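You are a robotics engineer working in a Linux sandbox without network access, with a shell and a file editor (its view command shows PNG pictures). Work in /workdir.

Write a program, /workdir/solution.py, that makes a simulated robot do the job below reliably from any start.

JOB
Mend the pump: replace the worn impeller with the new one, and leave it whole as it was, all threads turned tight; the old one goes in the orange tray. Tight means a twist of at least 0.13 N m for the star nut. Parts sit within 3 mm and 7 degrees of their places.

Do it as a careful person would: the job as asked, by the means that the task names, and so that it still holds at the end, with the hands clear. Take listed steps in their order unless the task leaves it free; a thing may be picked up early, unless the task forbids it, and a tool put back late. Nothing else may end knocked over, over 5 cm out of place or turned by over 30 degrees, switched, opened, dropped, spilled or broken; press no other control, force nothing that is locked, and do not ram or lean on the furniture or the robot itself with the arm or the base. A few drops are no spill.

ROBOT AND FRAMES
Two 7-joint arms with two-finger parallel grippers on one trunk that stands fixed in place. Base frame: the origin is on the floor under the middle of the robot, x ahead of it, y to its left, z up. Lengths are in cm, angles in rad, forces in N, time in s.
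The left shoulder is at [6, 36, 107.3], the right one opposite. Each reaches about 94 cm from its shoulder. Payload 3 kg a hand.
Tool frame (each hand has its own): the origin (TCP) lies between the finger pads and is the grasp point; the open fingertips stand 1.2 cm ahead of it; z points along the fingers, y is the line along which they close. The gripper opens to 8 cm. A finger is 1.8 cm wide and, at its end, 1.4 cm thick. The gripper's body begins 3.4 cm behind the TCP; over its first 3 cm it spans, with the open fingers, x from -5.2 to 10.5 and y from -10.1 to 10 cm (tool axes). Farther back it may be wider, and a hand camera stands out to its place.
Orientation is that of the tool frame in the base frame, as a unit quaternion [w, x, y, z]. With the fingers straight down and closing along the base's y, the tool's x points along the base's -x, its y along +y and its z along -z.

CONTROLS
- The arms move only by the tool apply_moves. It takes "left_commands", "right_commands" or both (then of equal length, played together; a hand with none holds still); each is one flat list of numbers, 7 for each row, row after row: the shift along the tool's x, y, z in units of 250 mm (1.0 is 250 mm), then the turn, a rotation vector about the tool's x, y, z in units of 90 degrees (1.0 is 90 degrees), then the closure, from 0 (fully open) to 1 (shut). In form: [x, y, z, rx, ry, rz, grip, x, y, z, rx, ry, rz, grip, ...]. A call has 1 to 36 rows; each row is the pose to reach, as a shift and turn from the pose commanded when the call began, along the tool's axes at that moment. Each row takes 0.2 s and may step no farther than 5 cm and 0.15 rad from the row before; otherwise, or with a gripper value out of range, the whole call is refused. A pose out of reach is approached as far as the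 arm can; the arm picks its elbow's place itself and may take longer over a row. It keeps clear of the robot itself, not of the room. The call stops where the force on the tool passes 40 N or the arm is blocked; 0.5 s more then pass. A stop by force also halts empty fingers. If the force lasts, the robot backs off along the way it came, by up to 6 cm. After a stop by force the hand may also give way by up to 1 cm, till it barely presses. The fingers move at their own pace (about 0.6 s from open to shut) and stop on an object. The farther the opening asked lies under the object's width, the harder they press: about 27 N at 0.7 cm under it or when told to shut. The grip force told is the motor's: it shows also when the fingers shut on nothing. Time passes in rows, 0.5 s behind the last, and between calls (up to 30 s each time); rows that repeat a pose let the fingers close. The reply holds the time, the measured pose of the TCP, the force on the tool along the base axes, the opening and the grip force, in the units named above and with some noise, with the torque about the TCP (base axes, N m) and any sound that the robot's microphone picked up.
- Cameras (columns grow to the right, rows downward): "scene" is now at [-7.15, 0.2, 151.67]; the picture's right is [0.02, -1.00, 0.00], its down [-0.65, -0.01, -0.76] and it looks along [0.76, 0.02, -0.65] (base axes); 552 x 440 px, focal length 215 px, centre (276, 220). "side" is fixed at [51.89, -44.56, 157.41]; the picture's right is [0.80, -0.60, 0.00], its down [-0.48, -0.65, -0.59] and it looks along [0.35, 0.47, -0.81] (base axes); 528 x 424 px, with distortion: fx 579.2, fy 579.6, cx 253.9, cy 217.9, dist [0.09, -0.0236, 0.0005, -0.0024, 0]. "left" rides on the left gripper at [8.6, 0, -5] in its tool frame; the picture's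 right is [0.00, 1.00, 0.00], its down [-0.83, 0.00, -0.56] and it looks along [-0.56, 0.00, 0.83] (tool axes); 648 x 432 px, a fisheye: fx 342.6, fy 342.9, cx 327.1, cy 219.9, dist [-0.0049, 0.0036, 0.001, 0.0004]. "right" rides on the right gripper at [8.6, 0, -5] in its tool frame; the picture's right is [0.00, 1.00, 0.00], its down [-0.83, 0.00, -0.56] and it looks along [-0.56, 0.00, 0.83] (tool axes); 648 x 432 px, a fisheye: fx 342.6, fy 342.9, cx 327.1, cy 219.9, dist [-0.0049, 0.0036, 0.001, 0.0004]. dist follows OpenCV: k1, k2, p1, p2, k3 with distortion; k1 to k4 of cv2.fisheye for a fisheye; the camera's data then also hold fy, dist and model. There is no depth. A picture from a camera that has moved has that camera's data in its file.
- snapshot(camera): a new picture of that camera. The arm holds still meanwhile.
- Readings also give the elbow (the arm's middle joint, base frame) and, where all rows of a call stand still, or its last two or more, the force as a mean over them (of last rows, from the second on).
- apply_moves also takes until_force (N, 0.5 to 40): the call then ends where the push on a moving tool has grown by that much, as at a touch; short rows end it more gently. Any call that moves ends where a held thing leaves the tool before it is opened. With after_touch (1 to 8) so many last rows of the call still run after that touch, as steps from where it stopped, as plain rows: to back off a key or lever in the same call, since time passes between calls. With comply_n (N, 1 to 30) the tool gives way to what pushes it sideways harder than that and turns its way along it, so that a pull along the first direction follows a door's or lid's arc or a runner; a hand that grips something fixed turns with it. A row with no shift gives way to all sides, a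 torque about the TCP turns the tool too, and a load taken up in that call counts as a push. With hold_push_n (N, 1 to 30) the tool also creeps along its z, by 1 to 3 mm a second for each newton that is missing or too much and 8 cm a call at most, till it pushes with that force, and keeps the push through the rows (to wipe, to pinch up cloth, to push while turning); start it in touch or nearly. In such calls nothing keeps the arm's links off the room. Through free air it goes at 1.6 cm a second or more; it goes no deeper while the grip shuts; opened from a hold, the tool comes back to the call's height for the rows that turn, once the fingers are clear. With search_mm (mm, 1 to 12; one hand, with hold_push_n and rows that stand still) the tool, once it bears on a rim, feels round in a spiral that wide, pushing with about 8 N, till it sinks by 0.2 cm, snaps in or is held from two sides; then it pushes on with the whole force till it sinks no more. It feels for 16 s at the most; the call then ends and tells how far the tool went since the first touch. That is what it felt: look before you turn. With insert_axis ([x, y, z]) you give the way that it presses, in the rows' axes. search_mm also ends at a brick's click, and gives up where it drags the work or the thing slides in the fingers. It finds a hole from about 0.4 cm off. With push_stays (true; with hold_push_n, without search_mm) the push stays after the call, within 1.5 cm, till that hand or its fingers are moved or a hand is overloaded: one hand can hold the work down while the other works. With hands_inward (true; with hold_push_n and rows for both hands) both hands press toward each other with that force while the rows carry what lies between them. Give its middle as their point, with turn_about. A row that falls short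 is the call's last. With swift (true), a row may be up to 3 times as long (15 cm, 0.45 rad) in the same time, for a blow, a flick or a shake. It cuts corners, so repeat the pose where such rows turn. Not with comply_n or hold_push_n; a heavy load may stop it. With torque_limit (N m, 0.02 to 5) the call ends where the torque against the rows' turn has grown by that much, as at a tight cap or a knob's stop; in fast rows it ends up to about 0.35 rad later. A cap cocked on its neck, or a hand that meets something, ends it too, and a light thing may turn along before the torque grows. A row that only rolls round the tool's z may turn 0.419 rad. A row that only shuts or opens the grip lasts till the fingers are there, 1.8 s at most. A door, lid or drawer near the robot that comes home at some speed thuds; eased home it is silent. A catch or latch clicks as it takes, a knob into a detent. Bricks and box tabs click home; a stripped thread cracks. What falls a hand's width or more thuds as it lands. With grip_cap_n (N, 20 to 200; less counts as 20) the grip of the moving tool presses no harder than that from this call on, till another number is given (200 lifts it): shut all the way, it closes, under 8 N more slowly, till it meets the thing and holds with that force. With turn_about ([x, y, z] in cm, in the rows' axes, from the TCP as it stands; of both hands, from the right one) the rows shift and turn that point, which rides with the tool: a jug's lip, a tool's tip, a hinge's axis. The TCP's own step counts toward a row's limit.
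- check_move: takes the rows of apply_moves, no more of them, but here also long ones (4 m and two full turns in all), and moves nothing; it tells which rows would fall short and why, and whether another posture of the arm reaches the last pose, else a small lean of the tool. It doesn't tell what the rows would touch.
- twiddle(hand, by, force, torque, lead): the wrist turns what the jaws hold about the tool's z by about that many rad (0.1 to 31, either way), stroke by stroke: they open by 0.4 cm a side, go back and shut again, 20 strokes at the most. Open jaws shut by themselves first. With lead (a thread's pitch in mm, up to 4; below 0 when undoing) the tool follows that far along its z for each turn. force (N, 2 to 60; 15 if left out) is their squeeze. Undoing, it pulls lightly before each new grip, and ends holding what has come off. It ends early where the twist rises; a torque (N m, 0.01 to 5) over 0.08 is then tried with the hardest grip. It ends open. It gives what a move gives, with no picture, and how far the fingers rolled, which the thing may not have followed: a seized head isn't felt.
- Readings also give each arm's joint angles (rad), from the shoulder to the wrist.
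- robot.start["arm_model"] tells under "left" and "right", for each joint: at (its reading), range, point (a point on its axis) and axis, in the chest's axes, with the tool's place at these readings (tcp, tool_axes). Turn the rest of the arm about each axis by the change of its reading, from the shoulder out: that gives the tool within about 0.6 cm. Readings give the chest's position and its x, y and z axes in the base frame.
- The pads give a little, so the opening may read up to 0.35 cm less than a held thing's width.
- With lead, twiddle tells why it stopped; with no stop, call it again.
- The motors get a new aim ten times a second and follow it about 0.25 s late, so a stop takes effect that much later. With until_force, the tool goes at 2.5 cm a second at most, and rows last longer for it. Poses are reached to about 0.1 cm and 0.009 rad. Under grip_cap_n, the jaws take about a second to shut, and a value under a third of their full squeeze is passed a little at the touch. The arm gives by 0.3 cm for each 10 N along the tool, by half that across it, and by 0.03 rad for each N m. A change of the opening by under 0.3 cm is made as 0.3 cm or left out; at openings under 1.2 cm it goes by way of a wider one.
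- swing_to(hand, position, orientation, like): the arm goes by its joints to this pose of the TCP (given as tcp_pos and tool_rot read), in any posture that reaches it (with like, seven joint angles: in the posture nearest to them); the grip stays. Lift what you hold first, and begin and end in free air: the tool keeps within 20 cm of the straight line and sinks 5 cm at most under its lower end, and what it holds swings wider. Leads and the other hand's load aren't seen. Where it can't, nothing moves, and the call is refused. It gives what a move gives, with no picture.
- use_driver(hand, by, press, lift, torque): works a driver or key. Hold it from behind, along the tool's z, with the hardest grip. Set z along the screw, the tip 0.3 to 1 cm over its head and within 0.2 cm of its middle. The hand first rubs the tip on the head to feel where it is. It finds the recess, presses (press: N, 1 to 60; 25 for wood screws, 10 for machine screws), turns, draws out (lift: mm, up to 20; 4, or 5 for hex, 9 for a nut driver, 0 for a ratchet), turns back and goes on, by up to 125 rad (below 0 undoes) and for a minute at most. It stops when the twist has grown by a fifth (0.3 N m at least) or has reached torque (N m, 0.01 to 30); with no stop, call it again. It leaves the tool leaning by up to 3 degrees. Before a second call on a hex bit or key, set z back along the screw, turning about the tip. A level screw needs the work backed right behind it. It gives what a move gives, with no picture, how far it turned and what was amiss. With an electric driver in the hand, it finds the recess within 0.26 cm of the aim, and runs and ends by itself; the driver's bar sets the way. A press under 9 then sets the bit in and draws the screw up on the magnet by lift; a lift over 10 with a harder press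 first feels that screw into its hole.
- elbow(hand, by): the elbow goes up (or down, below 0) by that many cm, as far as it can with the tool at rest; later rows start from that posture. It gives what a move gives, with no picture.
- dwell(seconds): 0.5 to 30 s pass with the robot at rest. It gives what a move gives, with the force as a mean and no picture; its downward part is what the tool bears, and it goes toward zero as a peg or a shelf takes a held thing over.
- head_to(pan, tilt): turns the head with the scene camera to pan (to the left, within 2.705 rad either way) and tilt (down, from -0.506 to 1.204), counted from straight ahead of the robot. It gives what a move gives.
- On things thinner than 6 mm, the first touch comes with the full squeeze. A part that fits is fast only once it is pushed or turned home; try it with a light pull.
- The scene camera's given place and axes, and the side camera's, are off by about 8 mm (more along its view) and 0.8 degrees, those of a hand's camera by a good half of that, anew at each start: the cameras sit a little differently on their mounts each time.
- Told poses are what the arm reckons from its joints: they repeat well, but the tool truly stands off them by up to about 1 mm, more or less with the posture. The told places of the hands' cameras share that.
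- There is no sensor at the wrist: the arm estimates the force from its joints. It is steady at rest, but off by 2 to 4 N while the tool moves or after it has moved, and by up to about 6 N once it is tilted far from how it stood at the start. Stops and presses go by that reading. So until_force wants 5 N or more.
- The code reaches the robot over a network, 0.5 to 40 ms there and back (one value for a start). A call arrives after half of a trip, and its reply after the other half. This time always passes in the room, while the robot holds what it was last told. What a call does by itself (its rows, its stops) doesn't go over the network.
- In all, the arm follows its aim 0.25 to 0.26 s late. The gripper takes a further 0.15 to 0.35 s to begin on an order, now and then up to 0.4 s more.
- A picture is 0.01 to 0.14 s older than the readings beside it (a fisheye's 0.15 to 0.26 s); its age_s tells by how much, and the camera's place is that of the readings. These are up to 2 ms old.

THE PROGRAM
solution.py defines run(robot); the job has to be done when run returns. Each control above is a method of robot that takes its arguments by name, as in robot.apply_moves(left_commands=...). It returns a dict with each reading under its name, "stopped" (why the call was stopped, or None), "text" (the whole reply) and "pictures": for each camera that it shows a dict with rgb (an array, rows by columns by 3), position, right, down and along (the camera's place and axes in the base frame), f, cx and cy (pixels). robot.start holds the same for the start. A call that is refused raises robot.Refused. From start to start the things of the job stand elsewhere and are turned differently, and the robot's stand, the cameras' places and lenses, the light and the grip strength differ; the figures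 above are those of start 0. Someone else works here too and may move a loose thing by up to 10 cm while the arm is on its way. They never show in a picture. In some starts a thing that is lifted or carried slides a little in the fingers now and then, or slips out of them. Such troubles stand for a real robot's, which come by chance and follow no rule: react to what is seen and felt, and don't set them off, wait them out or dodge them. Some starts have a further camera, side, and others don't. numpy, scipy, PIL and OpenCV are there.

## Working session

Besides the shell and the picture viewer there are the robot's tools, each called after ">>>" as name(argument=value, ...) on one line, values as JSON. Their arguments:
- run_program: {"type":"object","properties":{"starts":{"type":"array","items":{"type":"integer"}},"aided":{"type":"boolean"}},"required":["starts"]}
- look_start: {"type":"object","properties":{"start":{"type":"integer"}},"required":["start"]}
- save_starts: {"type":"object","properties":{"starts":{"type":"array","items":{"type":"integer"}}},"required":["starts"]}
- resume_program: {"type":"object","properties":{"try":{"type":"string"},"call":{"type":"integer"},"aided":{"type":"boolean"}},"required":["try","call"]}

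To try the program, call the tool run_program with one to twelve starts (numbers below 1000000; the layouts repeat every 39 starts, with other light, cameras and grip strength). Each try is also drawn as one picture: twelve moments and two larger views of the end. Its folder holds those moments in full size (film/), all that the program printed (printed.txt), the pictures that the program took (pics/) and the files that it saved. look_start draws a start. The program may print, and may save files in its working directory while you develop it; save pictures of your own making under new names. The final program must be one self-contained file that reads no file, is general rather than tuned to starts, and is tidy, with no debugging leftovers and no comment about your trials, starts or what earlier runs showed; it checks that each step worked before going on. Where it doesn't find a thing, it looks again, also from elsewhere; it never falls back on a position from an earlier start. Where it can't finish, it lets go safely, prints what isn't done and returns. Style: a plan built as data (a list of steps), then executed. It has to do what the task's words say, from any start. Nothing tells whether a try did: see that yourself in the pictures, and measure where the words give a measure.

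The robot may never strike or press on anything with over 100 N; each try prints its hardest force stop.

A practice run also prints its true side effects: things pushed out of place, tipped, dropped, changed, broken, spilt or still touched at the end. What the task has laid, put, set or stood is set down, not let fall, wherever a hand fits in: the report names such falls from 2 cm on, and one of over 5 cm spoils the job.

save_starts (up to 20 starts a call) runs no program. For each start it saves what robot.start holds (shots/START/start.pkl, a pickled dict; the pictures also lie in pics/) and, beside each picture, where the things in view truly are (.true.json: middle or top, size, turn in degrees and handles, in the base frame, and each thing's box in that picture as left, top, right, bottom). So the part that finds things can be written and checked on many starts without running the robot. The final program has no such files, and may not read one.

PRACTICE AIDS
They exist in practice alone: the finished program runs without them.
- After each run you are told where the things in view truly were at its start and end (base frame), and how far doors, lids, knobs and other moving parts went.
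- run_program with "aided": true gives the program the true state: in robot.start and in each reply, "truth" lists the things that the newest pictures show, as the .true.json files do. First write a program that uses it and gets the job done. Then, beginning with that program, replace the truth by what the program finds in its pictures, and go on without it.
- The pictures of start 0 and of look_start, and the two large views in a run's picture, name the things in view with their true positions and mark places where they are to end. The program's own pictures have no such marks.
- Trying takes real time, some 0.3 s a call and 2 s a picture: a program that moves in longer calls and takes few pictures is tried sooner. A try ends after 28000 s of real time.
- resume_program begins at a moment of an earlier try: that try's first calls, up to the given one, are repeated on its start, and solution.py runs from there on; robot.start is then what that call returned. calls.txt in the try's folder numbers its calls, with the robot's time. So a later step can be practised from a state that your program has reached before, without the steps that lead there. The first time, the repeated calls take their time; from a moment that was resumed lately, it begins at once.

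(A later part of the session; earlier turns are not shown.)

```bash
cd /workdir; cat dev/src/g_job.py
```

```text
# ------------------------------------------------------------------ the work

TIGHT, TWIST_MARGIN = 0.13, 0.05
RIDDEN = 0.11


class Job:
    """The steps of the job. Each looks at how things stand, so that it can be repeated."""

    def __init__(self, robot):
        self.robot = robot
        self.bench = Bench()
        self.hands = self.left, self.right = Hand(robot, "left"), Hand(robot, "right")

    # Getting about and looking.

    def travel(self, hand, goal, opening=None):
        start, end = route(self.bench, hand, goal)
        if opening is None or abs(opening - hand.opening) < 0.1:
            hand.move(start, end, goal)
            return
        if start[2, 3] > hand.tool[2, 3] + 0.1:
            hand.move(start)
        hand.opening = opening
        hand.move(end, goal)
        hand.jaws(opening)

    def use(self, hand):
        """Get the other hand out of the way, and this one's camera ready."""
        for other in self.hands:
            if other is not hand and apart(other.tool, other.rest) > 2:
                self.travel(other, raised(other.tool, max(self.bench.level + 16 - other.tool[2, 3], 0)))
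                self.travel(other, other.rest)
        if not hand.calibrated:
            self.calibrate(hand)

    def look(self, hand):
        """Take a picture and note what it shows of the loose things and of the hand's load."""
        view = hand.look()
        if hand.load:
            self.measure_load(hand, view)
            view = view.behind(placed(hand.load.kind.shape, hand.tool @ hand.load.frame), 8)
        self.bench.update(view, hand.load and hand.load.kind)
        return view

    def measure_load(self, hand, view):
        load = hand.load

        def moved(x):
            return pose(x[:3], spin(x[3:])) @ load.frame

        x, (share,) = fit([Sighting(view, load.kind.shape)],
                          lambda x: [invert(view.camera) @ hand.tool @ moved(x)],
                          (0.1, 0.05, 0.12, 0.003, 0.01, 0.03), slide=14)
        hand.firm = hand.firm and share > 0.3 and abs(x[0]) < 0.2 and -0.3 < x[2] < 0.5
        if hand.firm:
            load.frame = moved(x)

    def approach(self, hand, choose, height, seen=lambda view: None, opening=None):
        """Hover over the tool pose that choose gives, until a look from there bears it out."""
        tool = choose()
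        for looks_left in (3, 2, 1, 0):
            if tool is None:
                raise Trouble("the hand has no way to get there")
            self.travel(hand, raised(tool, height), opening)
            if looks_left:
                seen(self.look(hand))
                tool, before = choose(), tool
                if tool is not None and apart(tool, before) < 0.7 and np.allclose(
                        tool[:3, :3], before[:3, :3], atol=0.25):
                    hand.move(raised(tool, height))
                    break
        return tool

    def overview(self, hand, offset=(0, 0), yaw=0.0, height=31):
        return hand.within_reach(downward(
            apply(self.bench.board.frame, (offset[0] - 2.5, offset[1], height)), yaw))

    def round_the_pump(self, hand):
        """Tool poses that show the pump from three sides."""
        above = self.bench.pump[:3, 3] + 9.3 * UP
        middle = hand.middle_roll(self.bench.pump)
        return [hand.within_reach(downward(above, middle + hand.outward * radians(turn))
                                  @ pose((0, aside, 0)))
                for turn, aside in ((95, -2.5), (-5, 3.5), (-105, -2.5))]

    # Finding things.

    def find_board(self):
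        views = [View(self.robot.start["pictures"][name]) for name in ("left", "right", "scene")]
        pans = [0.0, 0.5, -0.5]
        while views or pans:
            if not views:
                self.robot.head_to(pan=pans.pop(0), tilt=0.7)
                views = [View(self.robot.snapshot(camera="scene")["pictures"]["scene"])]
            self.bench.board = find_board(views.pop(0), self.bench.level)
            if self.bench.board:
                self.right.move(self.right.rest)
                return
        raise Trouble("the job board is not to be seen")

    def find_pump(self):
        bench, hand = self.bench, self.left
        for offset in ((0, 0), (-4, 10), (-4, -10)):
            hand.move(self.overview(hand, offset))
            view = hand.look()
            bench.board = find_board(view, bench.level) or bench.board
            if bench.find_pump(copy.copy(view)):
                bench.update(view)
                return
        bench.pump = None
        raise Trouble("the pump is not to be seen")

    def touch_board(self):
        """Feel the board's height with the shut fingers."""
        bench, hand = self.bench, self.left
        tool = self.approach(hand, lambda: placing(
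            bench, hand, Thing(KEEPER, invert(grasp(KEEPER, pose(), 0, 0))),
            bench.free_spots(KEEPER, [hand])), 6, opening=0)
        if hand.feel(raised(tool, -5), 0.1) < 0.3:
            raise Trouble("the fingers do not meet the board")
        touch = hand.tool
        hand.move(raised(touch, 0.6))
        if hand.feel(raised(touch, -0.8), 0.1) < 0.3:
            raise Trouble("the fingers do not meet the board again")
        rise = hand.tool[2, 3] - 1.2 - bench.level
        bench.level += rise
        bench.pump = raised(bench.pump, rise)
        for thing in bench.things:
            thing.frame = raised(thing.frame, 0 if thing.slot else rise)

    def calibrate(self, hand):
        """Find how the hand's camera sits on its mount, and with the first hand the pump's pose."""
        bench, sightings = self.bench, []
        for tool in self.round_the_pump(hand)[::-1] + [self.overview(hand)]:
            self.travel(hand, tool, opening=8)
            sightings.append(Sighting(hand.look(), bench.pump_shape()))
        unsure, fits = 0.03 if self.left.calibrated else 1.0, []
        for depth in (0, 1.3, -1.3):
            fits.append(fit_mount(sightings, pose((0, 0, depth)), bench.pump, unsure))
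            if fits[-1][0] > 0.66:
                break
        share, mount, pump = max(fits, key=lambda found: found[0])
        if share < 0.52:
            raise Trouble("the pictures of the pump do not agree")
        if not self.left.calibrated:
            bench.things = [thing for thing in bench.things if thing.slot]
        hand.mount, hand.calibrated, bench.pump = mount, True, pump

    def take_stock(self):
        """Look from one place after another until every thing is accounted for."""
        bench, hand = self.bench, self.left
        self.use(hand)
        lookouts = [self.overview(hand), *self.round_the_pump(hand)]
        lookouts += [self.overview(hand, (x, y), radians(yaw), 18)
                     for x, y, yaw in ((2, 18, 0), (8, 8, -150), (8, -8, -150), (2, -16, 0))]
        for tool in lookouts:
            self.travel(hand, tool, opening=8)
            view = self.look(hand)
            for slot, kind in itertools.product(SLOTS, bench.missing()):
                if kind in slot.kinds and kind in bench.missing() and not bench.in_slot(slot) \
                        and tool[2, 3] < bench.level + 15:
                    bench.things += filter(None, [bench.in_its_slot(view, kind, slot)])
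            if not bench.missing():
                return
        raise Trouble(f"the {bench.missing()[0].name} is not to be seen")

    def find(self, kind):
        """The loose thing of a kind that is nearest to the pump."""
        if not self.bench.loose(kind):
            raise Trouble(f"the {kind.name} is not on the board")
        return min(self.bench.loose(kind), key=lambda thing: apart(thing.frame, self.bench.pump))

    # Handling parts.

    def pick(self, hand, thing, targets, grips=GRIPS):
        """Grasp a thing in a way that suits the targets, and lift it clear."""
        bench, kind = self.bench, thing.kind
        self.use(hand)
        tool = self.approach(hand, lambda: picking(bench, hand, thing, targets, grips), HOVER,
                             lambda view: bench.locate(view, thing), kind.width + PLAY)
        if hand.feel(tool, 0.5, force=8) > 0.25:
            raise Trouble(f"the fingers met something above the {kind.name}")
        hand.move(tool)
        self.grip(hand, thing)
        frame = invert(hand.tool) @ bench.where(thing)
        frame[1, 3] = 0
        if thing.slot:
            self.pull_off(hand, thing)
        bench.things.remove(thing)
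        hand.load, hand.firm = Thing(kind, frame), True
        hand.move(raised(hand.tool, 0 if thing.slot else 1.5))

    def grip(self, hand, thing):
        hand.jaws(0)
        if not hand.holds(thing.kind):
            self.bench.forget(thing)
            raise Trouble(f"the fingers missed the {thing.kind.name}")

    def pull_off(self, hand, thing):
        """Draw a part off its shaft or studs, and back down if the pump's weight comes with it."""
        start, unloaded = hand.tool, hand.upthrust
        for height in (1.0, thing.slot.pin + 0.8):
            if hand.feel(raised(start, height), 0.3, force=14) > 0.4 or hand.upthrust < unloaded - 7.5:
                hand.feel(start, 0.3, force=14)
                raise Trouble(f"the {thing.kind.name} does not come off")

    def fetch(self, thing, targets):
        """Pick a thing up with a hand that can take it to a target; gives that hand."""
        for _ in range(3):
            for hand in self.hands:
                if picking(self.bench, hand, thing, targets) is not None:
                    self.pick(hand, thing, targets)
                    return hand
            thing = self.make_room(thing)
        raise Trouble(f"neither hand can take the {thing.kind.name} there")

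    def make_room(self, thing):
        """Move a thing to where both hands get at it, or else a neighbour out of its way."""
        bench = self.bench
        neighbours = [other for other in bench.things
                      if other is not thing and not other.slot and not bench.in_tray(other.frame)]
        neighbours.sort(key=lambda other: apart(other.frame, bench.where(thing)))
        for moved, grips, hand in itertools.product([thing, *neighbours[:2]],
                                                    (GRIPS, CRAMPED_GRIPS), self.hands):
            def spots():
                return bench.free_spots(moved.kind, self.hands) or bench.free_spots(moved.kind, [hand])

            if picking(bench, hand, moved, spots(), grips) is not None:
                self.pick(hand, moved, spots(), grips)
                parked = self.set_down(hand, spots)
                return parked if moved is thing else thing
        raise Trouble(f"neither hand gets at the {thing.kind.name}")

    def let_go(self, hand, thing):
        """Open the fingers round what they hold, which is now this thing, and look at it."""
        hand.load = None
        self.bench.things.append(thing)
        hand.jaws(thing.kind.width + PLAY)
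        hand.move(raised(hand.tool, HOVER))
        view = self.look(hand)
        if thing.slot or not self.bench.in_tray(thing.frame):
            self.bench.locate(view, thing)
        return thing

    def set_down(self, hand, spots, seen=lambda view: None):
        """Stand the hand's load on the best of the places that spots gives."""
        bench, load = self.bench, hand.load
        tool = self.approach(hand, lambda: placing(bench, hand, load, spots()), 3, seen)
        if hand.feel(raised(tool, 0.5), 0.5) < 0.15:
            hand.feel(raised(tool, -1), 0.15)
        if hand.tool[2, 3] > tool[2, 3] + 0.9:
            raise Trouble(f"the {load.kind.name} does not come to stand")
        frame = hand.tool @ load.frame
        return self.let_go(hand, Thing(load.kind, upright((*frame[:2, 3], bench.floor(frame)),
                                                         heading(frame))))

    def park(self, hand):
        kind = hand.load.kind
        self.set_down(hand, lambda: self.bench.free_spots(kind, [hand]))

    def insert(self, hand, slot):
        """Slide the hand's load onto its shaft or studs."""
        bench, load = self.bench, hand.load
        for search_mm in (2, 3, 4):
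            tool = self.approach(hand, lambda: placing(bench, hand, load, [bench.pump @ slot.seat]),
                                 slot.pin + 1, bench.refit_pump)
            if not hand.firm:
                raise Trouble(f"the {load.kind.name} has slid in the fingers")
            home = raised(tool, slot.thread)
            for force in (6, 8):
                if hand.tool[2, 3] > home[2, 3] + 0.2:
                    hand.feel(raised(home, -0.4), 0.2, force)
            if hand.tool[2, 3] > home[2, 3] + 0.2:
                hand.play([(np.eye(4), 0)] * 2, hold_push_n=6, search_mm=search_mm,
                          insert_axis=(-UP @ hand.tool[:3, :3]).tolist())
            down = hand.tool[2, 3] < home[2, 3] + 0.25 and apart(hand.tool, home) < 0.42
            if down and (not slot.snaps or self.snap(hand, home)):
                return self.let_go(hand, Thing(load.kind, raised(slot.seat, slot.thread), slot))
        raise Trouble(f"the {load.kind.name} does not go on")

    def snap(self, hand, home):
        """Push the hand's load home; True once it is heard to snap in."""
        hand.heard = ""
        for force in (23, 30):
            hand.feel(raised(home, -1.4), 0.1, force)
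            if "snap" in hand.heard:
                return True
        return False

    def reach_nut(self, nut, way):
        """Bring the open fingers round a nut on its stud; gives the stroke that turns it."""
        bench, hand = self.bench, self.left
        self.use(hand)
        self.approach(hand, lambda: stroke(bench, hand, nut, way)[0], HOVER,
                      lambda view: bench.locate(view, nut), NUT.width + PLAY)
        tool, back = stroke(bench, hand, nut, way)
        hand.jaws(STROKE_OPENING)
        hand.move(raised(tool, 2.5))
        if hand.feel(tool, 0.4, force=8) > 0.25:
            raise Trouble("the fingers met something above the nut")
        return tool, back

    def spin_nut(self, tool, back, turns, **options):
        """Turn the nut by quick strokes until they are stopped; gives the turns that are left."""
        hand = self.left
        while turns > 0:
            hand.move(tool)
            steps = hand.turn(back, 4)
            rows = ([(step, STROKE_OPENING) for step in steps[1:]]
                    + [(step, 1.2) for step in steps[::-1]] + [(steps[0], STROKE_OPENING)])
            if not hand.play(rows * 3, swift=True, **options):
                hand.jaws(STROKE_OPENING)
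                break
            turns -= 3 * abs(back) / math.tau
        return turns

    def wring(self, nut, tool, back):
        """Turn a nut on by one slow stroke with the hardest grip; gives the twist that it bore.

        The arm's sense of twist is coarse, so it counts only if the nut stood still as well:
        the fingers then ride over its lobes, and their gap swings.
        """
        hand = self.left
        hand.move(turned(tool, back))
        step = hand.turn(-NOTCH, 1)[1]
        hand.play([(step, STROKE_OPENING)])
        idle = hand.twist
        self.grip(hand, nut)
        peak, swing = hand.twist, 0.0
        for _ in range(round(back / NOTCH) - 1):
            gap = hand.gap
            went_on = hand.play([(step, 0)])
            peak, swing = max(peak, hand.twist), swing + abs(hand.gap - gap)
            if not went_on or (swing > RIDDEN and peak - idle > TIGHT + 2 * TWIST_MARGIN):
                break
        hand.jaws(STROKE_OPENING)
        return peak - (idle + hand.twist) / 2 if swing > RIDDEN else 0.0

    def turn_down(self, nut):
        """Do a nut up until it is tight."""
        tool, back = self.reach_nut(nut, -1)
        thread = nut.slot.thread
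        turns = thread / THREAD_PITCH if nut.lift() > thread / 2 else 0
        for _ in range(12):
            turns = max(self.spin_nut(tool, back, turns, torque_limit=0.3), 0.5)
            twist = self.wring(nut, tool, back)
            if twist >= TIGHT + TWIST_MARGIN:
                break
        else:
            raise Trouble("the nut does not come to bear")
        nut.frame = nut.slot.seat
        self.left.move(raised(self.left.tool, HOVER))
        self.bench.locate(self.look(self.left), nut)
        if not nut.is_on():
            raise Trouble("the nut has not gone down")
        print(f"  it bears a twist of {twist:.2f} N m")

    # The steps.

    def unscrew(self, nut):
        tool, back = self.reach_nut(nut, 1)
        thread = nut.slot.thread
        turns = thread / THREAD_PITCH + 0.6 if nut.lift() < thread / 2 else 2
        if self.spin_nut(tool, back, turns) > 0:
            raise Trouble(f"the nut does not turn: {self.left.stopped}")
        nut.frame = raised(nut.slot.seat, thread)

    def take_off(self, slot):
        thing = self.bench.in_slot(slot)
        if thing:
            if slot.thread:
                self.unscrew(thing)
            self.park(self.fetch(thing, self.bench.free_spots(thing.kind, [self.left])))

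    def discard(self):
        bench = self.bench
        worn = next((thing for thing in bench.things if thing.kind is WORN), None) or self.find(WORN)
        tray = self.find(TRAY)
        if worn.slot or not bench.in_tray(worn.frame):
            self.set_down(self.fetch(worn, bench.tray_spots()), bench.tray_spots,
                          lambda view: bench.locate(view, tray))
        if not bench.in_tray(self.find(WORN).frame):
            raise Trouble("the worn impeller is not in the tray")

    def put_on(self, slot):
        bench, lift = self.bench, slot.thread + 0.25
        thing = bench.in_slot(slot)
        if not (thing and thing.is_on(lift)):
            thing = thing or self.find(slot.kinds[0])
            if not self.insert(self.fetch(thing, [bench.pump @ slot.seat]), slot).is_on(lift):
                raise Trouble(f"the {thing.kind.name} is not home")

    def screw_on(self, slot):
        """Put a nut on its stud, unless it is there, and do it up."""
        self.put_on(slot)
        self.turn_down(self.bench.in_slot(slot))

    def check(self):
        """See that the housing and the nuts sit home, and the worn impeller is in the tray."""
        bench, hand = self.bench, self.left
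        self.take_stock()
        self.discard()
        self.use(hand)
        self.travel(hand, self.round_the_pump(hand)[0], opening=8)
        view = self.look(hand)
        for slot in (HOUSING_SLOT, *NUT_SLOTS):
            thing = bench.in_slot(slot)
            if thing:
                bench.locate(view, thing)
            if not (thing and thing.is_on()):
                raise Trouble(f"the {slot.kinds[0].name} does not sit home")

    def free_hands(self):
        """Open fingers that squeeze something in place, and set down what is carried."""
        for hand in self.hands:
            if hand.load:
                self.park(hand)
            elif hand.gap > hand.opening + 0.3:
                hand.jaws(hand.gap + 0.5)

    def recover(self):
        self.free_hands()
        if self.left.calibrated:
            self.take_stock()

    def withdraw(self):
        self.free_hands()
        for hand in self.hands:
            if self.bench.pump is not None:
                self.travel(hand, raised(hand.tool, max(self.bench.level + 16 - hand.tool[2, 3], 0)))
            hand.move(hand.rest)


# ------------------------------------------------------------------ the plan

ATTEMPTS = 6
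NUTS = list(enumerate(NUT_SLOTS, 1))
PLAN = [
    ("find the job board", Job.find_board),
    ("find the pump", Job.find_pump),
    ("feel the board's height", Job.touch_board),
    ("find the loose things", Job.take_stock),
    *[(f"take off star nut {number}", Job.take_off, slot) for number, slot in NUTS],
    ("take off the housing", Job.take_off, HOUSING_SLOT),
    ("pull off the keeper", Job.take_off, KEEPER_SLOT),
    ("put the worn impeller in the tray", Job.discard),
    ("put on the new impeller", Job.put_on, IMPELLER_SLOT),
    ("press on the keeper", Job.put_on, KEEPER_SLOT),
    ("put on the housing", Job.put_on, HOUSING_SLOT),
    *[(f"screw on star nut {number}", Job.screw_on, slot) for number, slot in NUTS],
    *[(f"go over star nut {number} again", Job.screw_on, slot) for number, slot in NUTS],
    ("check the work", Job.check),
]


def attempt(robot, action, *arguments):
    """Run an action; True if it went without trouble."""
    try:
        action(*arguments)
        return True
    except (Trouble, robot.Refused, ArithmeticError, ValueError) as trouble:
        print(f"  trouble: {trouble}")
        return False


def run(robot):
    job = Job(robot)
    for index, (title, step, *arguments) in enumerate(PLAN):
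        print(title)
        for failed in range(ATTEMPTS):
            if (not failed or attempt(robot, job.recover)) and attempt(robot, step, job, *arguments):
                break
        else:
            print("Not done:", "; ".join(title for title, *_ in PLAN[index:]))
            break
    attempt(robot, job.withdraw)
```

```bash
cd /workdir; cat dev/src/a_geom.py dev/src/b_parts.py
```

```text
"""Mend the drain pump: swap the worn impeller for the new one.

The hand cameras find the parts by colour and then by fitting their known shapes
to the edges in the picture. PLAN, at the end, lists the steps of the job.

Lengths are in cm, angles in rad, forces in N. A pose is a 4 x 4 matrix. A part's
own frame has its origin in the middle of its foot and z up along its axis; the
pump's frame lies on the flange, with x toward the stud opposite the outlet.
"""
import copy
import itertools
import math
from contextlib import suppress
from dataclasses import dataclass, replace
from functools import lru_cache
from math import radians

import cv2
import numpy as np
from scipy.ndimage import map_coordinates
from scipy.spatial import KDTree
from scipy.spatial.transform import Rotation

UP = np.array([0.0, 0.0, 1.0])


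class Trouble(Exception):
    """Something did not go as the step expected."""


# ---------------------------------------------------------------- geometry

def spin(vector):
    return Rotation.from_rotvec(np.array(vector, float)).as_matrix()


def rotvec(matrix):
    return Rotation.from_matrix(matrix).as_rotvec()


def pose(position=(0, 0, 0), rotation=None):
    result = np.eye(4)
    result[:3, 3] = position
    if rotation is not None:
        result[:3, :3] = rotation
    return result


def upright(position, yaw=0.0):
    return pose(position, spin(yaw * UP))


def downward(position, yaw=0.0, pitch=0.0):
    """A tool pose with the fingers down; pitch leans them away from the camera."""
    return pose(position, spin(yaw * UP) @ spin((0, math.pi - pitch, 0)))


def apply(frame, points):
    return np.asarray(points, float) @ frame[:3, :3].T + frame[:3, 3]


def invert(frame):
    return pose(-frame[:3, :3].T @ frame[:3, 3], frame[:3, :3].T)


def shifted(frame, offset):
    return pose(frame[:3, 3] + offset, frame[:3, :3])


def raised(frame, height):
    return shifted(frame, height * UP)


def turned(frame, yaw):
    """The frame turned about the upright line through its origin."""
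    return pose(frame[:3, 3], spin(yaw * UP) @ frame[:3, :3])


def nudged(frame, change):
    """The frame moved by a small shift and turn along its own axes."""
    return frame @ pose(change[:3], spin(change[3:]))


def heading(frame):
    return math.atan2(-frame[0, 1], frame[1, 1])


def wrap(angle):
    return (angle + math.pi) % math.tau - math.pi


def apart(first, second):
    """Level distance between two poses."""
    return float(np.linalg.norm(first[:2, 3] - second[:2, 3]))


class Prism:
    """A solid whose section is a rounded rectangle: a box, a cylinder or a tray.

    rims says which ends show their outer edge, bores gives the radius of a hole in
    each end, and one that is not drawn has no edges to look for. A shape is a list
    of prisms.
    """

    def __init__(self, z0, z1, radius=0.0, half=(0.0, 0.0), at=(0.0, 0.0), frame=np.eye(4),
                 rims=(True, True), bores=(0.0, 0.0), drawn=True):
        self.frame = frame @ pose((*at, 0))
        self.back = invert(self.frame)
        self.ends, self.radius, self.half = (z0, z1), radius, np.array(half, float)
        self.rims, self.bores, self.drawn = rims, bores, drawn
        count = max(int(16 * self.half.max() + 13 * radius), 16)
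        rings = [self.ring(z, count)[0] for z in np.linspace(z0, z1, int(2 * (z1 - z0)) + 2)]
        self.hull = np.vstack([rings[0], rings[-1]])
        shrink = [] if bores[1] else np.linspace(0, 1, count // 6, endpoint=False)
        self.skin = np.vstack(rings + [rings[-1] * (part, part, 1) for part in shrink])

    def ring(self, z, count, radius=None):
        """Points round the section at height z and their tangents, in its own frame."""
        radius = self.radius if radius is None else radius
        if not self.half.any():
            angle = (np.arange(count) + 0.5) * math.tau / count
            out = np.column_stack([np.cos(angle), np.sin(angle)])
            flat = radius * out
        else:
            along = np.linspace(-1, 1, max(count // 4, 2))
            side = np.column_stack([np.ones_like(along), along])
            quarter = np.array([[0, 1], [-1, 0]])
            turns = [np.linalg.matrix_power(quarter, k) for k in range(4)]
            out = np.vstack([np.tile(turn[0], (len(along), 1)) for turn in turns])
            flat = np.vstack([side @ turn for turn in turns]) * self.half + radius * out
        level = np.zeros(len(flat))
        return (np.column_stack([flat, level + z]),
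                np.column_stack([-out[:, 1], out[:, 0], level]))

    def outside(self, points):
        """Signed distances of points beyond its sides and beyond its ends."""
        x, y, z = np.moveaxis(apply(self.back, points), -1, 0)
        x, y = np.abs(x) - self.half[0], np.abs(y) - self.half[1]
        side = np.hypot(np.maximum(x, 0), np.maximum(y, 0)) + np.minimum(np.maximum(x, y), 0)
        return side - self.radius, np.maximum(self.ends[0] - z, z - self.ends[1])

    def distance(self, points):
        """Signed distance of points from its surface."""
        side, end = self.outside(points)
        return (np.hypot(np.maximum(side, 0), np.maximum(end, 0))
                + np.minimum(np.maximum(side, end), 0))

    def edges(self, eye, spacing):
        """Points and tangents of the lines that it may show to an eye."""
        eye = apply(self.back, eye)
        lines = []
        for z, rim, bore in zip(self.ends, self.rims, self.bores):
            for radius in [self.radius] * rim + [bore] * bool(bore):
                girth = math.tau * radius + 4 * self.half.sum()
                lines.append(self.ring(z, max(int(girth / spacing), 12), radius))
        span = np.linalg.norm(eye[:2])
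        if not self.half.any() and span > 1.2 * self.radius:
            heights = np.arange(self.ends[0] + spacing, self.ends[1] - spacing / 2, spacing)
            for side in (-1, 1):
                angle = math.atan2(eye[1], eye[0]) + side * math.acos(self.radius / span)
                foot = self.radius * np.array([math.cos(angle), math.sin(angle), 0])
                lines.append((foot + np.outer(heights, UP), np.tile(UP, (len(heights), 1))))
        points, tangents = map(np.vstack, zip(*lines))
        return apply(self.frame, points), tangents @ self.frame[:3, :3].T


def box(x, y, z):
    return Prism(*z, half=((x[1] - x[0]) / 2, (y[1] - y[0]) / 2), at=(sum(x) / 2, sum(y) / 2),
                 drawn=False)


def placed(shape, frame):
    moved = [copy.copy(prism) for prism in shape]
    for prism in moved:
        prism.frame = frame @ prism.frame
        prism.back = invert(prism.frame)
    return moved


def hull(shape):
    return np.vstack([apply(prism.frame, prism.hull) for prism in shape])


def skin(shape):
    return np.vstack([apply(prism.frame, prism.skin) for prism in shape])


def distance(shape, points):
    return np.min([prism.distance(points) for prism in shape], axis=0)


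def hidden(shape, points, eye):
    """Which of the points the shape hides from the eye."""
    toward = eye - points
    toward /= np.linalg.norm(toward, axis=1, keepdims=True)
    steps = np.geomspace(0.08, 14, 26)[:, None, None]
    return (distance(shape, points + steps * toward) < -0.025).any(axis=0)


# --------------------------------------------------- the things of the job

@dataclass(eq=False)
class Kind:
    """A kind of thing.

    colour lists bounds of its tints (see View.balance), width is taken where the
    fingers hold it, ledge is the height that the fingertips must stay above, and
    period is the turn after which it looks the same again (0 for a round thing).
    tips are the angles at which it may be set down on its rim.
    """
    name: str
    shape: list
    colour: list
    width: float = 0.0
    ledge: float = 0.0
    period: float = 0.0
    count: int = 1
    tips: tuple = (0.0,)

    def yaws(self):
        return np.arange(0, self.period + 0.01, radians(12))


@dataclass(eq=False)
class Slot:
    """A part's place on the pump.

    pin is how far the shaft or studs stand above the seat. The last of the way may
    be a thread of some length, or a push that snaps the part home.
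    """
    kinds: tuple
    seat: np.ndarray
    pin: float
    thread: float = 0.0
    snaps: bool = False


@dataclass(eq=False)
class Thing:
    """Its frame is in the pump's if it has a slot, and in the tool's while it is held."""
    kind: Kind
    frame: np.ndarray
    slot: Slot = None

    def lift(self):
        """How far it stands above the seat of its slot."""
        return self.frame[2, 3] - self.slot.seat[2, 3]

    def is_on(self, lift=0.25):
        """Whether it sits in its slot within 3 mm and 7 degrees, and no higher than that."""
        seat = self.slot.seat
        return (self.lift() < lift and apart(self.frame, seat) < 0.3
                and abs(wrap(heading(self.frame) - heading(seat))) < radians(7))


FLANGE = 4.6
THREAD_PITCH = 0.08
STUDS = [(4.2 * math.cos(radians(a)), 4.2 * math.sin(radians(a))) for a in (-125, 125, 0)]
OUTLET = pose((0, 0, 1.4), spin((0, -math.pi / 2, 0)))
TOP_RIM, NO_RIMS = (False, True), (False, False)

MOTOR = [
    Prism(-0.6, 0, 3.4), Prism(0, 0.25, 2.9, rims=TOP_RIM, bores=(0, 2.7)),
    Prism(0, 2.55, 0.29, rims=TOP_RIM),
    *[Prism(-0.6, 0, 0.75, at=at) for at in STUDS],
    *[Prism(0, 3.55, 0.24, at=at, rims=TOP_RIM) for at in STUDS],
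    box((-6.1, 3.7), (-3.8, 3.8), (-FLANGE, -2.6)), box((-4.8, 2.5), (-2.6, 2.6), (-2.6, -0.6))]
HOUSING_SHAPE = [
    Prism(0, 2.7, 3.3), Prism(2.7, 4.7, 1.48, rims=TOP_RIM, bores=(0, 1.17)),
    Prism(3.0, 5.8, 0.9, frame=OUTLET, rims=NO_RIMS, bores=(0, 0.7)),
    *[Prism(0, 2.7, 0.65, at=at, bores=(0.3, 0.3)) for at in STUDS]]
IMPELLER_SHAPE = [Prism(0, 0.25, 2.2, bores=(0.3, 0)),
                  Prism(0.25, 2.02, 0.85, rims=TOP_RIM, bores=(0, 0.3))]

ANY = (-9, 9)
TRAY = Kind("orange tray", [Prism(0, 2.5, 0.8, half=(4.7, 3.7), bores=(0, 0.5))],
            [((0.68, 1.25), (-9, -0.3), ANY)], period=math.pi)
HOUSING = Kind("housing", HOUSING_SHAPE, [((0.15, 0.36), (-0.28, -0.08), ANY)],
               width=2.95, ledge=2.7, period=math.tau)
NEW = Kind("new impeller", IMPELLER_SHAPE,
           [((0.2, 0.7), (-9, -0.55), ANY), ((0.28, 0.5), (-9, -0.27), (0.3, 9))],
           width=1.6, ledge=1.1)
WORN = Kind("worn impeller", IMPELLER_SHAPE, [((0.33, 0.7), (-0.55, -0.1), (-9, 0.3))],
            width=1.6, ledge=1.1, tips=np.radians((0, 11, -11, 22, -22)))
KEEPER = Kind("keeper", [Prism(0.05, 1.35, 0.7, bores=(0.3, 0))],
              [((0.6, 9), (-0.22, 9), ANY), ((1.05, 9), (-0.45, 9), ANY)],
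              width=1.3, ledge=0.1)
NUT = Kind("star nut", [Prism(0.03, 1.4, 0.97, bores=(0.24, 0.24))],
           [((0.09, 0.32), (-0.09, 0.2), (-9, 0.9)), ((0.09, 0.4), (-0.2, 0.2), (-9, -0.6)),
            ((-9, 0.4), (-0.2, 0.2), (-9, -0.95))], width=2.0, count=3)
KINDS = (TRAY, HOUSING, NEW, WORN, KEEPER, NUT)

IMPELLER_SLOT = Slot((NEW, WORN), pose(), pin=2.55)
KEEPER_SLOT = Slot((KEEPER,), pose((0, 0, 2.0)), pin=0.55, snaps=True)
HOUSING_SLOT = Slot((HOUSING,), pose(), pin=3.55)
NUT_SLOTS = [Slot((NUT,), pose((*at, 2.7)), pin=0.85, thread=0.5) for at in STUDS]
SLOTS = [IMPELLER_SLOT, KEEPER_SLOT, HOUSING_SLOT, *NUT_SLOTS]


STEEP = radians(-45)


@lru_cache(maxsize=64)
def hand_shape(gap, tip=1.2):
    """The gripper in its tool frame: four finger boxes, the body, the camera, the wrist."""
    half = gap / 2
    spans = [((half, half + 1.4), 0.9, (-1.1, tip)), ((half + 0.5, half + 2.4), 1.1, (-3.4, -1.1))]
    fingers = [box((-x, x), sorted(side * v for v in y), z) for y, x, z in spans for side in (-1, 1)]
    return fingers + [box((-2.2, 2.2), (-10.2, 10.2), (-7, -3.4)),
                      box((-3.2, 3.2), (-10.4, 10.4), (-13, -7)),
                      box((-5.4, -2.2), (-1.8, 1.8), (-10, -3.9)),
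                      box((7.2, 11.2), (-1.5, 1.5), (-10, -4.2)),
                      Prism(-28, -13, 6.0)]


def grasp(kind, frame, yaw, pitch):
    """The tool pose that holds a standing part with the fingertips just above its ledge.

    At the steep pitch the fingers stop short of its middle, so as not to stand out behind it.
    """
    fingertips = 1.2 * math.cos(pitch) + 0.9 * abs(math.sin(pitch))
    offset = (0.4 if pitch == STEEP else 0, 0, kind.ledge + 0.25 + fingertips)
    return downward(frame[:3, 3] + spin(yaw * UP) @ offset, yaw, pitch)
```

```bash
cd /workdir; cat dev/src/c_view.py dev/src/d_bench.py
```

```text
# ------------------------------------------------------------------ vision

class View:
    """A picture, the camera that took it, and the pixels that are covered in it."""

    def __init__(self, picture, mount=np.eye(4)):
        axes = np.column_stack([picture[key] for key in ("right", "down", "along")])
        self.told = pose(picture["position"], spin(rotvec(axes)))
        self.camera = self.told @ mount
        self.rgb = picture["rgb"].astype(np.float32)
        self.size = np.array(self.rgb.shape[1::-1])
        self.focal = np.array([picture["f"], picture.get("fy", picture["f"])])
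        self.middle = np.array([picture["cx"], picture["cy"]])
        self.fisheye = picture.get("model") == "fisheye"
        self.bend = np.r_[picture["dist"][::-1], 1.0] if self.fisheye else None
        self.grid = np.dstack(np.meshgrid(*map(np.arange, self.size)))
        self.covered = np.linalg.norm(self.grid - self.middle, axis=2) > 0.52 * self.size[0]
        soft = cv2.GaussianBlur(self.rgb, (0, 0), 1.0) + 4
        red, green, blue = np.moveaxis(np.log(soft), 2, 0)
        self.tints = np.dstack([red - green, blue - green, np.log(soft.mean(axis=2))])

    def lens(self, points):
        """Pixels of points given in the camera's frame."""
        off = np.maximum(np.hypot(points[..., 0], points[..., 1]), 1e-9)
        angle = np.arctan2(off, points[..., 2])
        if self.fisheye:
            radius = angle * np.polyval(self.bend, angle ** 2)
        else:
            radius = np.tan(np.minimum(angle, 1.5))
        return points[..., :2] * (radius / off)[..., None] * self.focal + self.middle

    def pixels(self, points):
        return self.lens(apply(invert(self.camera), points))

    def ground(self, pixels, height):
        """Where the rays through pixels meet a level plane."""
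        flat = (np.asarray(pixels, float) - self.middle) / self.focal
        radius = np.maximum(np.linalg.norm(flat, axis=-1, keepdims=True), 1e-9)
        angle = radius / np.polyval(self.bend, radius ** 2) if self.fisheye else np.arctan(radius)
        rays = np.concatenate([flat / radius * np.sin(angle), np.cos(angle)], axis=-1)
        rays = rays @ self.camera[:3, :3].T
        eye = self.camera[:3, 3]
        return eye + rays * (height - eye[2]) / np.minimum(rays[..., 2:], -0.02)

    def silhouette(self, shape):
        mask = np.zeros(self.rgb.shape[:2], np.uint8)
        for prism in shape:
            corners = np.round(self.pixels(hull([prism])) * 8).astype(np.int32)
            cv2.fillConvexPoly(mask, cv2.convexHull(corners), 1, shift=3)
        return mask.astype(bool)

    def without(self, mask):
        """The same view with more of it covered."""
        view = copy.copy(self)
        view.covered = self.covered | mask
        return view

    def behind(self, shape, margin=4):
        return self.without(grown(self.silhouette(shape), margin))

    def clear(self, pixels, margin=4):
        """Which pixels lie in the picture and are not covered."""
        inside = ((pixels >= margin) & (pixels < self.size - 1 - margin)).all(axis=-1)
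        column, row = np.clip(np.round(pixels), 0, self.size - 1).astype(int).T
        return inside & ~self.covered[row, column]

    def shows(self, shape):
        """The share of a shape that is in sight."""
        return self.clear(self.pixels(skin(shape))).mean()

    def marks(self, colour):
        """The clear pixels whose tints lie within a colour's bounds."""
        mask = sum(cv2.inRange(self.tints, *np.array(bounds, float).T) // 255 for bounds in colour)
        return (cv2.morphologyEx(mask, cv2.MORPH_OPEN, np.ones((3, 3))) > 0) & ~self.covered

    def bears_out(self, marks, shape, others):
        """The shares of a shape that are in sight, past the others, and of those that are marked."""
        points, eye = skin(shape), self.camera[:3, 3]
        points = points[~hidden(shape, points, eye)]
        pixels = self.pixels(0.75 * points + 0.25 * points.mean(axis=0))
        in_sight = self.clear(pixels) & ~hidden(others, points, eye)
        column, row = np.round(pixels[in_sight]).astype(int).T
        return in_sight.mean(), marks[row, column].sum() / max(len(row), 12)

    def balance(self, board):
        """Count the tints (log of red/green, blue/green and brightness) from the board's.

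        board marks the pixels that look toward it; it is the least red thing there.
        """
        tints = self.tints[board & ~self.covered]
        if len(tints):
            teal = tints[:, 0] < np.percentile(tints[:, 0], 20) + 0.1
            self.tints = self.tints - np.median(tints[teal], axis=0)

    def tones(self):
        """The picture as brightness and two stressed colour differences."""
        red, green, blue = np.moveaxis(cv2.GaussianBlur(self.rgb, (0, 0), 0.6), 2, 0)
        return np.stack([(red + green + blue) / 3, red - green, 0.7 * (green - blue)])


def grown(mask, by):
    return cv2.dilate(mask.astype(np.uint8), np.ones((2 * by + 1,) * 2, np.uint8)).astype(bool)


def blobs(mask, least=20):
    """The connected patches of a mask, largest first."""
    count, labels, stats, _ = cv2.connectedComponentsWithStats(mask.astype(np.uint8))
    areas = stats[:, cv2.CC_STAT_AREA]
    order = sorted(range(1, count), key=lambda label: -areas[label])
    return [labels == label for label in order[:8] if areas[label] >= least]


def centroid(mask):
    moments = cv2.moments(mask.astype(np.uint8))
    return np.array([moments["m10"], moments["m01"]]) / moments["m00"]


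def find_board(view, level):
    """The blue-green job board as a flat prism, or None if it is not all in the picture."""
    for redness in (-0.1, -0.05, -0.15, 0.0):
        for blob in blobs(view.marks([((-0.7, redness), (-0.2, 0.25), (2.7, 9))]), 1000):
            points = view.ground(view.grid[blob], level)[:, :2].astype(np.float32)
            middle, size, angle = cv2.minAreaRect(points)
            if 25 < min(size) < 35 and 58 < max(size) < 74:
                yaw = radians(angle + 90 * (size[0] > size[1]))
                return Prism(-1, 0, half=np.sort(size) / 2,
                             frame=upright((*middle, level), wrap(2 * yaw) / 2))
    return None


def settle(view, marks, shape, frame):
    """Slide a shape over the marked pixels; gives how well it covers them, and where."""
    height = hull(placed(shape, frame))[:, 2].mean()
    for _ in range(4):
        inner = view.silhouette(placed(shape, frame)) & ~view.covered
        near = grown(inner, 2 + int(0.25 * math.sqrt(inner.sum()))) & marks
        if not near.any():
            return 0.0, frame
        here, there = view.ground([centroid(inner), centroid(near)], height)
        frame = shifted(frame, there - here)
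        if np.linalg.norm(there - here) < 0.1:
            break
    return (inner & near).sum() / (inner | near).sum(), frame


def explain(view, marks, blob, kind, height):
    """The pose, standing at that height, in which a kind best explains a blob."""
    middle = hull(kind.shape)[:, 2].mean()
    foot = view.ground(centroid(blob), height + middle) - middle * UP
    expected = view.silhouette(placed(kind.shape, pose(foot))).sum()
    if not 0.3 * expected < blob.sum() < 3 * expected:
        return 0.0, None
    return max((settle(view, marks, kind.shape, upright(foot, yaw)) for yaw in kind.yaws()),
               key=lambda found: found[0])


class Sighting:
    """A shape's edges as matched in one view. Poses here are in the camera's frame."""

    def __init__(self, view, shape):
        self.view, self.shape, self.tones = view, shape, view.tones()

    def outline(self, frame):
        eye = invert(frame)[:3, 3]
        spacing = 2.5 * np.linalg.norm(eye) / self.view.focal[0]
        lines = [prism.edges(eye, spacing) for prism in self.shape if prism.drawn]
        points, tangents = map(np.vstack, zip(*lines))
        pixels = self.view.lens(apply(frame, points))
        run = self.view.lens(apply(frame, points + 0.01 * tangents)) - pixels
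        run /= np.maximum(np.linalg.norm(run, axis=1, keepdims=True), 1e-9)
        keep = self.view.clear(pixels) & ~hidden(self.shape, points, eye)
        self.points, self.normals = points[keep], run[keep] @ [[0, 1], [-1, 0]]
        return pixels[keep]

    def slide(self, pixels, reach):
        """The shift of the whole outline that best lines it up with the picture's edges."""
        rows, columns = np.gradient(self.tones, axis=(1, 2))
        slope = columns + 1j * rows
        field = (slope ** 2).sum(axis=0) / ((np.abs(slope) ** 2).sum(axis=0) + 9)
        field = cv2.GaussianBlur(np.dstack([field.real, field.imag]), (0, 0), 1.2)
        field = np.pad(field, ((reach, reach), (reach, reach), (0, 0)))
        twice = (self.normals @ [1, 1j]) ** 2
        score = np.zeros((2 * reach + 1,) * 2)
        for (column, row), way in zip(np.round(pixels).astype(int), twice):
            patch = field[row:row + 2 * reach + 1, column:column + 2 * reach + 1]
            score += patch[..., 0] * way.real + patch[..., 1] * way.imag
        return np.array(np.unravel_index(score.argmax(), score.shape))[::-1] - reach

    def match(self, frame, reach, slide=0):
        """Look across each outline point for the picture's edge."""
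        pixels = self.outline(frame)
        if slide:
            pixels = pixels + self.slide(pixels, slide)
        offsets = np.arange(-reach - 1.5, reach + 1.75, 0.5)
        across = pixels[:, None] + offsets[:, None] * self.normals[:, None]
        run = (self.normals @ [[0, 1], [-1, 0]])[:, None]
        grid = np.stack([across - 1.2 * run, across, across + 1.2 * run])
        profile = np.stack([map_coordinates(tone, [grid[..., 1], grid[..., 0]], order=1,
                                            mode="nearest").mean(axis=0) for tone in self.tones])
        step = np.linalg.norm(profile[..., 4:] - profile[..., :-4], axis=0)
        left, centre, right = step[:, :-2], step[:, 1:-1], step[:, 2:]
        offsets = offsets[3:-3]
        merit = (centre >= left) * (centre > right) * centre / (centre + 12)
        merit = merit * np.exp(-(offsets / reach) ** 2) * (centre > 3.5)
        best = np.arange(len(pixels)), merit.argmax(axis=1)
        curve = np.minimum(left - 2 * centre + right, -1e-6)[best]
        found = offsets[best[1]] + np.clip(0.25 * (left - right)[best] / curve, -0.3, 0.3)
        self.targets = pixels + found[:, None] * self.normals
        self.weights = (merit[best] > 0) * (centre / (centre + 8))[best]

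    def misses(self, frame):
        return ((self.view.lens(apply(frame, self.points)) - self.targets) * self.normals).sum(1)

    def share(self, frame):
        """The share of the outline that lies on an edge of the picture."""
        pixels_per_cm = self.view.focal[0] / np.linalg.norm(apply(frame, self.points), axis=1)
        near = np.abs(self.misses(frame)) < np.maximum(0.035 * pixels_per_cm, 1.2)
        return (near & (self.weights > 0)).sum() / max(len(self.points), 20)


def fit(sightings, frames, spread, slide=0):
    """Find the numbers x for which frames(x) lays each shape on its picture's edges.

    spread is how far each number may be expected from 0. Returns x and, for each
    sighting, the share of its outline that was found.
    """
    spread = np.asarray(spread, float)
    x = np.zeros(len(spread))

    def misses(at):
        return np.concatenate([s.misses(f) for s, f in zip(sightings, frames(at))])

    for stage, reach in enumerate((5, 4, 2.5, 2)):
        for sighting, frame in zip(sightings, frames(x)):
            sighting.match(frame, reach, slide * (stage == 0))
        strength = np.concatenate([s.weights for s in sightings])
        for scale in [30] * bool(slide and stage == 0) + [reach / 2, reach / 3, reach / 3]:
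            now = misses(x)
            slope = np.column_stack([(misses(x + 1e-4 * unit) - now) / 1e-4
                                     for unit in np.eye(len(x))])
            weight = 0.3 * strength / (1 + (now / scale) ** 2) ** 2
            x -= np.linalg.solve(slope.T * weight @ slope + np.diag(spread ** -2.0),
                                 slope.T * weight @ now + x / spread ** 2)
    return x, [sighting.share(frame) for sighting, frame in zip(sightings, frames(x))]


def fit_standing(view, shape, guesses, spread, slide=0):
    """Refine where a shape stands (x, y, z, yaw), from guess after guess until it fits well.

    Gives the best share found, and the pose.
    """
    sighting, fits = Sighting(view, shape), []
    for guess in guesses:
        def moved(x):
            return turned(shifted(guess, x[:3]), x[3])

        x, (share,) = fit([sighting], lambda x: [invert(view.camera) @ moved(x)], spread, slide)
        fits.append((share, moved(x)))
        if share > 0.75:
            break
    return max(fits, key=lambda found: found[0])


def is_shadow(view, shape, frame):
    """Whether a dark patch lacks the edges that a shape standing there would have."""
    return fit_standing(view, shape, [frame], (0.5, 0.5, 0.001, 1e-4))[0] < 0.33


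def swivelled(frame, degrees=(0, 3, -3, 6, -6, 9, -9, 13, -13)):
    return [turned(frame, radians(angle)) for angle in degrees]


def fit_mount(sightings, mount, frame, unsure):
    """Refine a hand camera's mount together with the pose of a shape seen in several views.

    unsure is how far that pose may be off. Gives the share found, the mount and the pose.
    """
    def moved(x):
        return nudged(mount, x[:6]), turned(shifted(frame, (x[6], x[7], 0)), x[8])

    def frames(x):
        camera, shape = moved(x)
        return [invert(sighting.view.told @ camera) @ shifted(shape, slack)
                for sighting, slack in zip(sightings, x[9:].reshape(-1, 3))]

    spread = [0.4, 0.4, 0.7] + [0.01] * 3 + [unsure, unsure, 0.05 * unsure]
    for slide in (35, 8, 8, 8, 8):
        x, shares = fit(sightings, frames, spread + [0.03] * 3 * len(sightings), slide)
        mount, frame = moved(x)
        if np.linalg.norm(x[:3]) < 0.05:
            break
    return np.mean(shares), mount, frame


# ------------------------------------------------- what is known of the bench

class Bench:
    """The board, the pump and the things on them, as last seen."""

    def __init__(self):
        self.level = 75.0
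        self.board = None
        self.pump = None
        self.things = []
        self.lost = []

    def where(self, thing):
        return self.pump @ thing.frame if thing.slot else thing.frame

    def solid(self, thing):
        return placed(thing.kind.shape, self.where(thing))

    def solids(self, things):
        return [prism for thing in things for prism in self.solid(thing)]

    def in_slot(self, slot):
        return next((thing for thing in self.things if thing.slot is slot), None)

    def loose(self, kind):
        return [thing for thing in self.things if thing.kind is kind and not thing.slot]

    def pump_shape(self, but=None):
        """The motor and all that is fitted to it, in the pump's frame."""
        fitted = [thing for thing in self.things if thing.slot and thing is not but]
        return MOTOR + [prism for thing in fitted for prism in placed(thing.kind.shape, thing.frame)]

    def in_tray(self, frame):
        return any(distance(self.solid(tray), (*frame[:2, 3], self.level + 1)) < 0
                   for tray in self.loose(TRAY))

    def floor(self, frame):
        """The height at which a thing stands there: on the board or in the tray."""
        return self.level + 0.4 * self.in_tray(frame)

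    def missing(self, held=None):
        """The kinds of which a thing is not accounted for."""
        return [kind for kind in KINDS
                if sum(thing.kind is kind for thing in self.things) + (kind is held) < kind.count]

    def on_board(self, view):
        """Balance the view's tints on the board; gives it with only the near board left clear."""
        ground, eye = view.ground(view.grid, self.level), view.camera[:3, 3]
        board = self.board.outside(ground)[0] < -0.6
        view.balance(board)
        return view.without(~board | (np.linalg.norm(ground - eye, axis=2) > 2.6 * (eye[2] - self.level)))

    def find_pump(self, view):
        """Find the whole pump by its housing; True if it is in the view."""
        board = self.on_board(view)
        marks = board.marks(HOUSING.colour)
        found = [explain(board, marks, blob, HOUSING, self.level + FLANGE) for blob in blobs(marks)]
        score, frame = max(found, key=lambda pair: pair[0], default=(0, None))
        if score < 0.45:
            return False
        self.things = [Thing(slot.kinds[-1], slot.seat, slot) for slot in SLOTS]
        share, self.pump = fit_standing(view, self.pump_shape(), swivelled(frame, (0, -120, 120)),
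                                        (1, 1, 0.01, 0.2), slide=8)
        return share > 0.35

    def refit_pump(self, view):
        """Follow the pump: it may shift on the board, and the arm's reckoning errs a little."""
        shape = self.pump_shape()
        share, frame = fit_standing(view, shape, [self.pump], (0.15, 0.15, 0.12, 0.01), slide=6)
        if share < 0.5:
            share, frame = fit_standing(view, shape, swivelled(self.pump), (1, 1, 0.12, 0.1), 30)
        if share < 0.5:
            raise Trouble("the pump does not look as it should")
        self.pump = frame

    def in_its_slot(self, view, kind, slot):
        """The part that a view shows in a slot, as it sits there, or None."""
        known = self.in_slot(slot)
        expected, least = (known.lift(), 0.25) if known else (0.0, 0.5)
        others = placed(self.pump_shape(but=known), self.pump)
        seat, marks = self.pump @ slot.seat, view.marks(kind.colour)
        lifts = sorted(np.arange(0, slot.pin + 0.1, 0.25), key=lambda lift: abs(lift - expected))
        guesses = [raised(seat, lift) for lift in lifts]
        guesses = [guess for guess in guesses
                   if view.bears_out(marks, placed(kind.shape, guess), others)[1] > least]
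        if not guesses:
            return None
        share, frame = fit_standing(view, kind.shape, guesses, (0.04, 0.04, 0.3, 0.005))
        frame = raised(seat, frame[2, 3] - seat[2, 3])
        if kind.period and share < 0.6:
            share, frame = fit_standing(view, kind.shape, swivelled(guesses[0]), (1, 1, 0.4, 0.2), 30)
        return Thing(kind, invert(self.pump) @ frame, slot) if share > 0.25 else None

    def locate(self, view, thing):
        """Measure a thing's pose in a close view; one that is not found there is lost.

        If other views have since shown a lost thing in the very same place, they are trusted.
        """
        kind, frame = thing.kind, None
        if thing.slot:
            with suppress(Trouble):
                self.refit_pump(view)
                seen = self.in_its_slot(view, kind, thing.slot)
                frame = seen and seen.frame
        else:
            score, guess = settle(view, view.marks(kind.colour), kind.shape, thing.frame)
            guess = guess if score > 0.7 else thing.frame
            share, frame = fit_standing(view, kind.shape, swivelled(guess) if kind.period else [guess],
                                        (0.5, 0.5, 0.001, 0.2 if kind.period else 1e-4), 14)
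            frame = frame if share > (0.15 if kind is TRAY else 0.35) else None
        if frame is not None and thing in self.things:
            thing.frame = frame
        elif not any(lost.kind is kind and apart(self.where(lost), self.where(thing)) < 0.5
                     for lost in self.lost):
            self.lost.append(thing)
            self.forget(thing)
            raise Trouble(f"the {kind.name} is not as it should be")
        elif thing not in self.things:
            self.things.append(thing)

    def forget(self, thing):
        self.things = [other for other in self.things if other is not thing]

    def update(self, view, held=None):
        """Bring the list of loose things up to date with a view."""
        view = self.on_board(view).behind(placed(self.pump_shape(), self.pump), 6)
        for kind in KINDS:
            count = kind.count - sum(thing.kind is kind for thing in self.things if thing.slot)
            seen, unseen = self.spot(view, kind)
            others = [thing for thing in self.things if thing.slot or thing.kind is not kind]
            self.things = others + (seen + unseen)[:count - (kind is held)]
            if kind is not TRAY:
                view = view.behind(self.solids(seen), 2)

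    def spot(self, view, kind):
        """Things of a kind that a view shows, and known ones that are out of its sight."""
        seen, unseen = [], []
        marks = view.marks(kind.colour)
        for thing in self.loose(kind):
            others = [other for other in self.things if other is not thing
                      and not (other.kind is TRAY and self.in_tray(thing.frame))]
            in_sight, marked = view.bears_out(marks, self.solid(thing), self.solids(others))
            if in_sight < 0.6:
                unseen.append(thing)
            elif marked > 0.4:
                seen.append(thing)
        marks &= ~grown(view.silhouette(self.solids(seen + unseen)), 3)
        found = [explain(view, marks, blob, kind, self.level) for blob in blobs(marks)]
        for score, frame in sorted(found, key=lambda pair: -pair[0]):
            if score > 0.55 and view.shows(placed(kind.shape, frame)) > 0.6:
                if kind is not TRAY:
                    frame[2, 3] = self.floor(frame)
                if kind is not NUT or not is_shadow(view, kind.shape, frame):
                    seen.append(Thing(kind, frame))
        return seen, unseen

    def obstacles(self, but=None):
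        """Points on all that stands on the board."""
        others = self.solids(thing for thing in self.things if thing is not but)
        return skin(placed(MOTOR, self.pump) + others)

    def room(self, solid, points, below):
        """How far a solid keeps from the points, other than those well below it.

        There is no room in the board, nor behind it, where the leaflet stands.
        """
        corners = hull(solid)
        lowest = corners[:, 2].min()
        behind = apply(self.board.back, corners)[:, 0].max() - self.board.half[0]
        if lowest < self.level + 0.1 or behind > 6:
            return 0.0
        return distance(solid, points[points[:, 2] > lowest - below]).min(initial=9.0)

    def free_spots(self, kind, hands):
        """Places on the board in easy reach of the hands, near the pump and away from the tray."""
        steps = [np.arange(-half, half, 1.5) for half in self.board.half]
        spots = apply(self.board.frame, [(x, y, 0) for x, y in itertools.product(*steps)])
        spots[:, 2] = self.level
        facing = upright((0, 0, 0), heading(self.pump))
        feet = spots[:, None] + hull(placed(kind.shape, facing))[::5]
        free = self.board.outside(feet)[0].max(axis=1) < -2.5
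        for points, margin in ((self.obstacles(), 3), (skin(placed(MOTOR, self.pump)), 5.5)):
            gaps, _ = KDTree(points[:, :2]).query(feet[..., :2], distance_upper_bound=margin)
            free &= gaps.min(axis=1) > margin
        by_leaning, costs = 3.0 * (len(hands) - 1), []
        for spot in (shifted(facing, spot) for spot in spots[free]):
            stretch = max(hand.overreach(downward(spot[:3, 3])) for hand in hands)
            aside = sum(apart(spot, tray.frame) for tray in self.loose(TRAY))
            if stretch < by_leaning:
                costs.append((apart(spot, self.pump) - 0.5 * aside + max(stretch + 8, 0), spot))
        return [spot for _, spot in sorted(costs, key=lambda pair: pair[0])[:24:2]]

    def tray_spots(self):
        """Places for an impeller in the tray, its middle first."""
        offsets = sorted(itertools.product((0, -2.3, 2.3), (0, -1.3, 1.3)), key=np.linalg.norm)
        return [tray.frame @ pose((x, y, 0.4)) for tray in self.loose(TRAY) for x, y in offsets]
```

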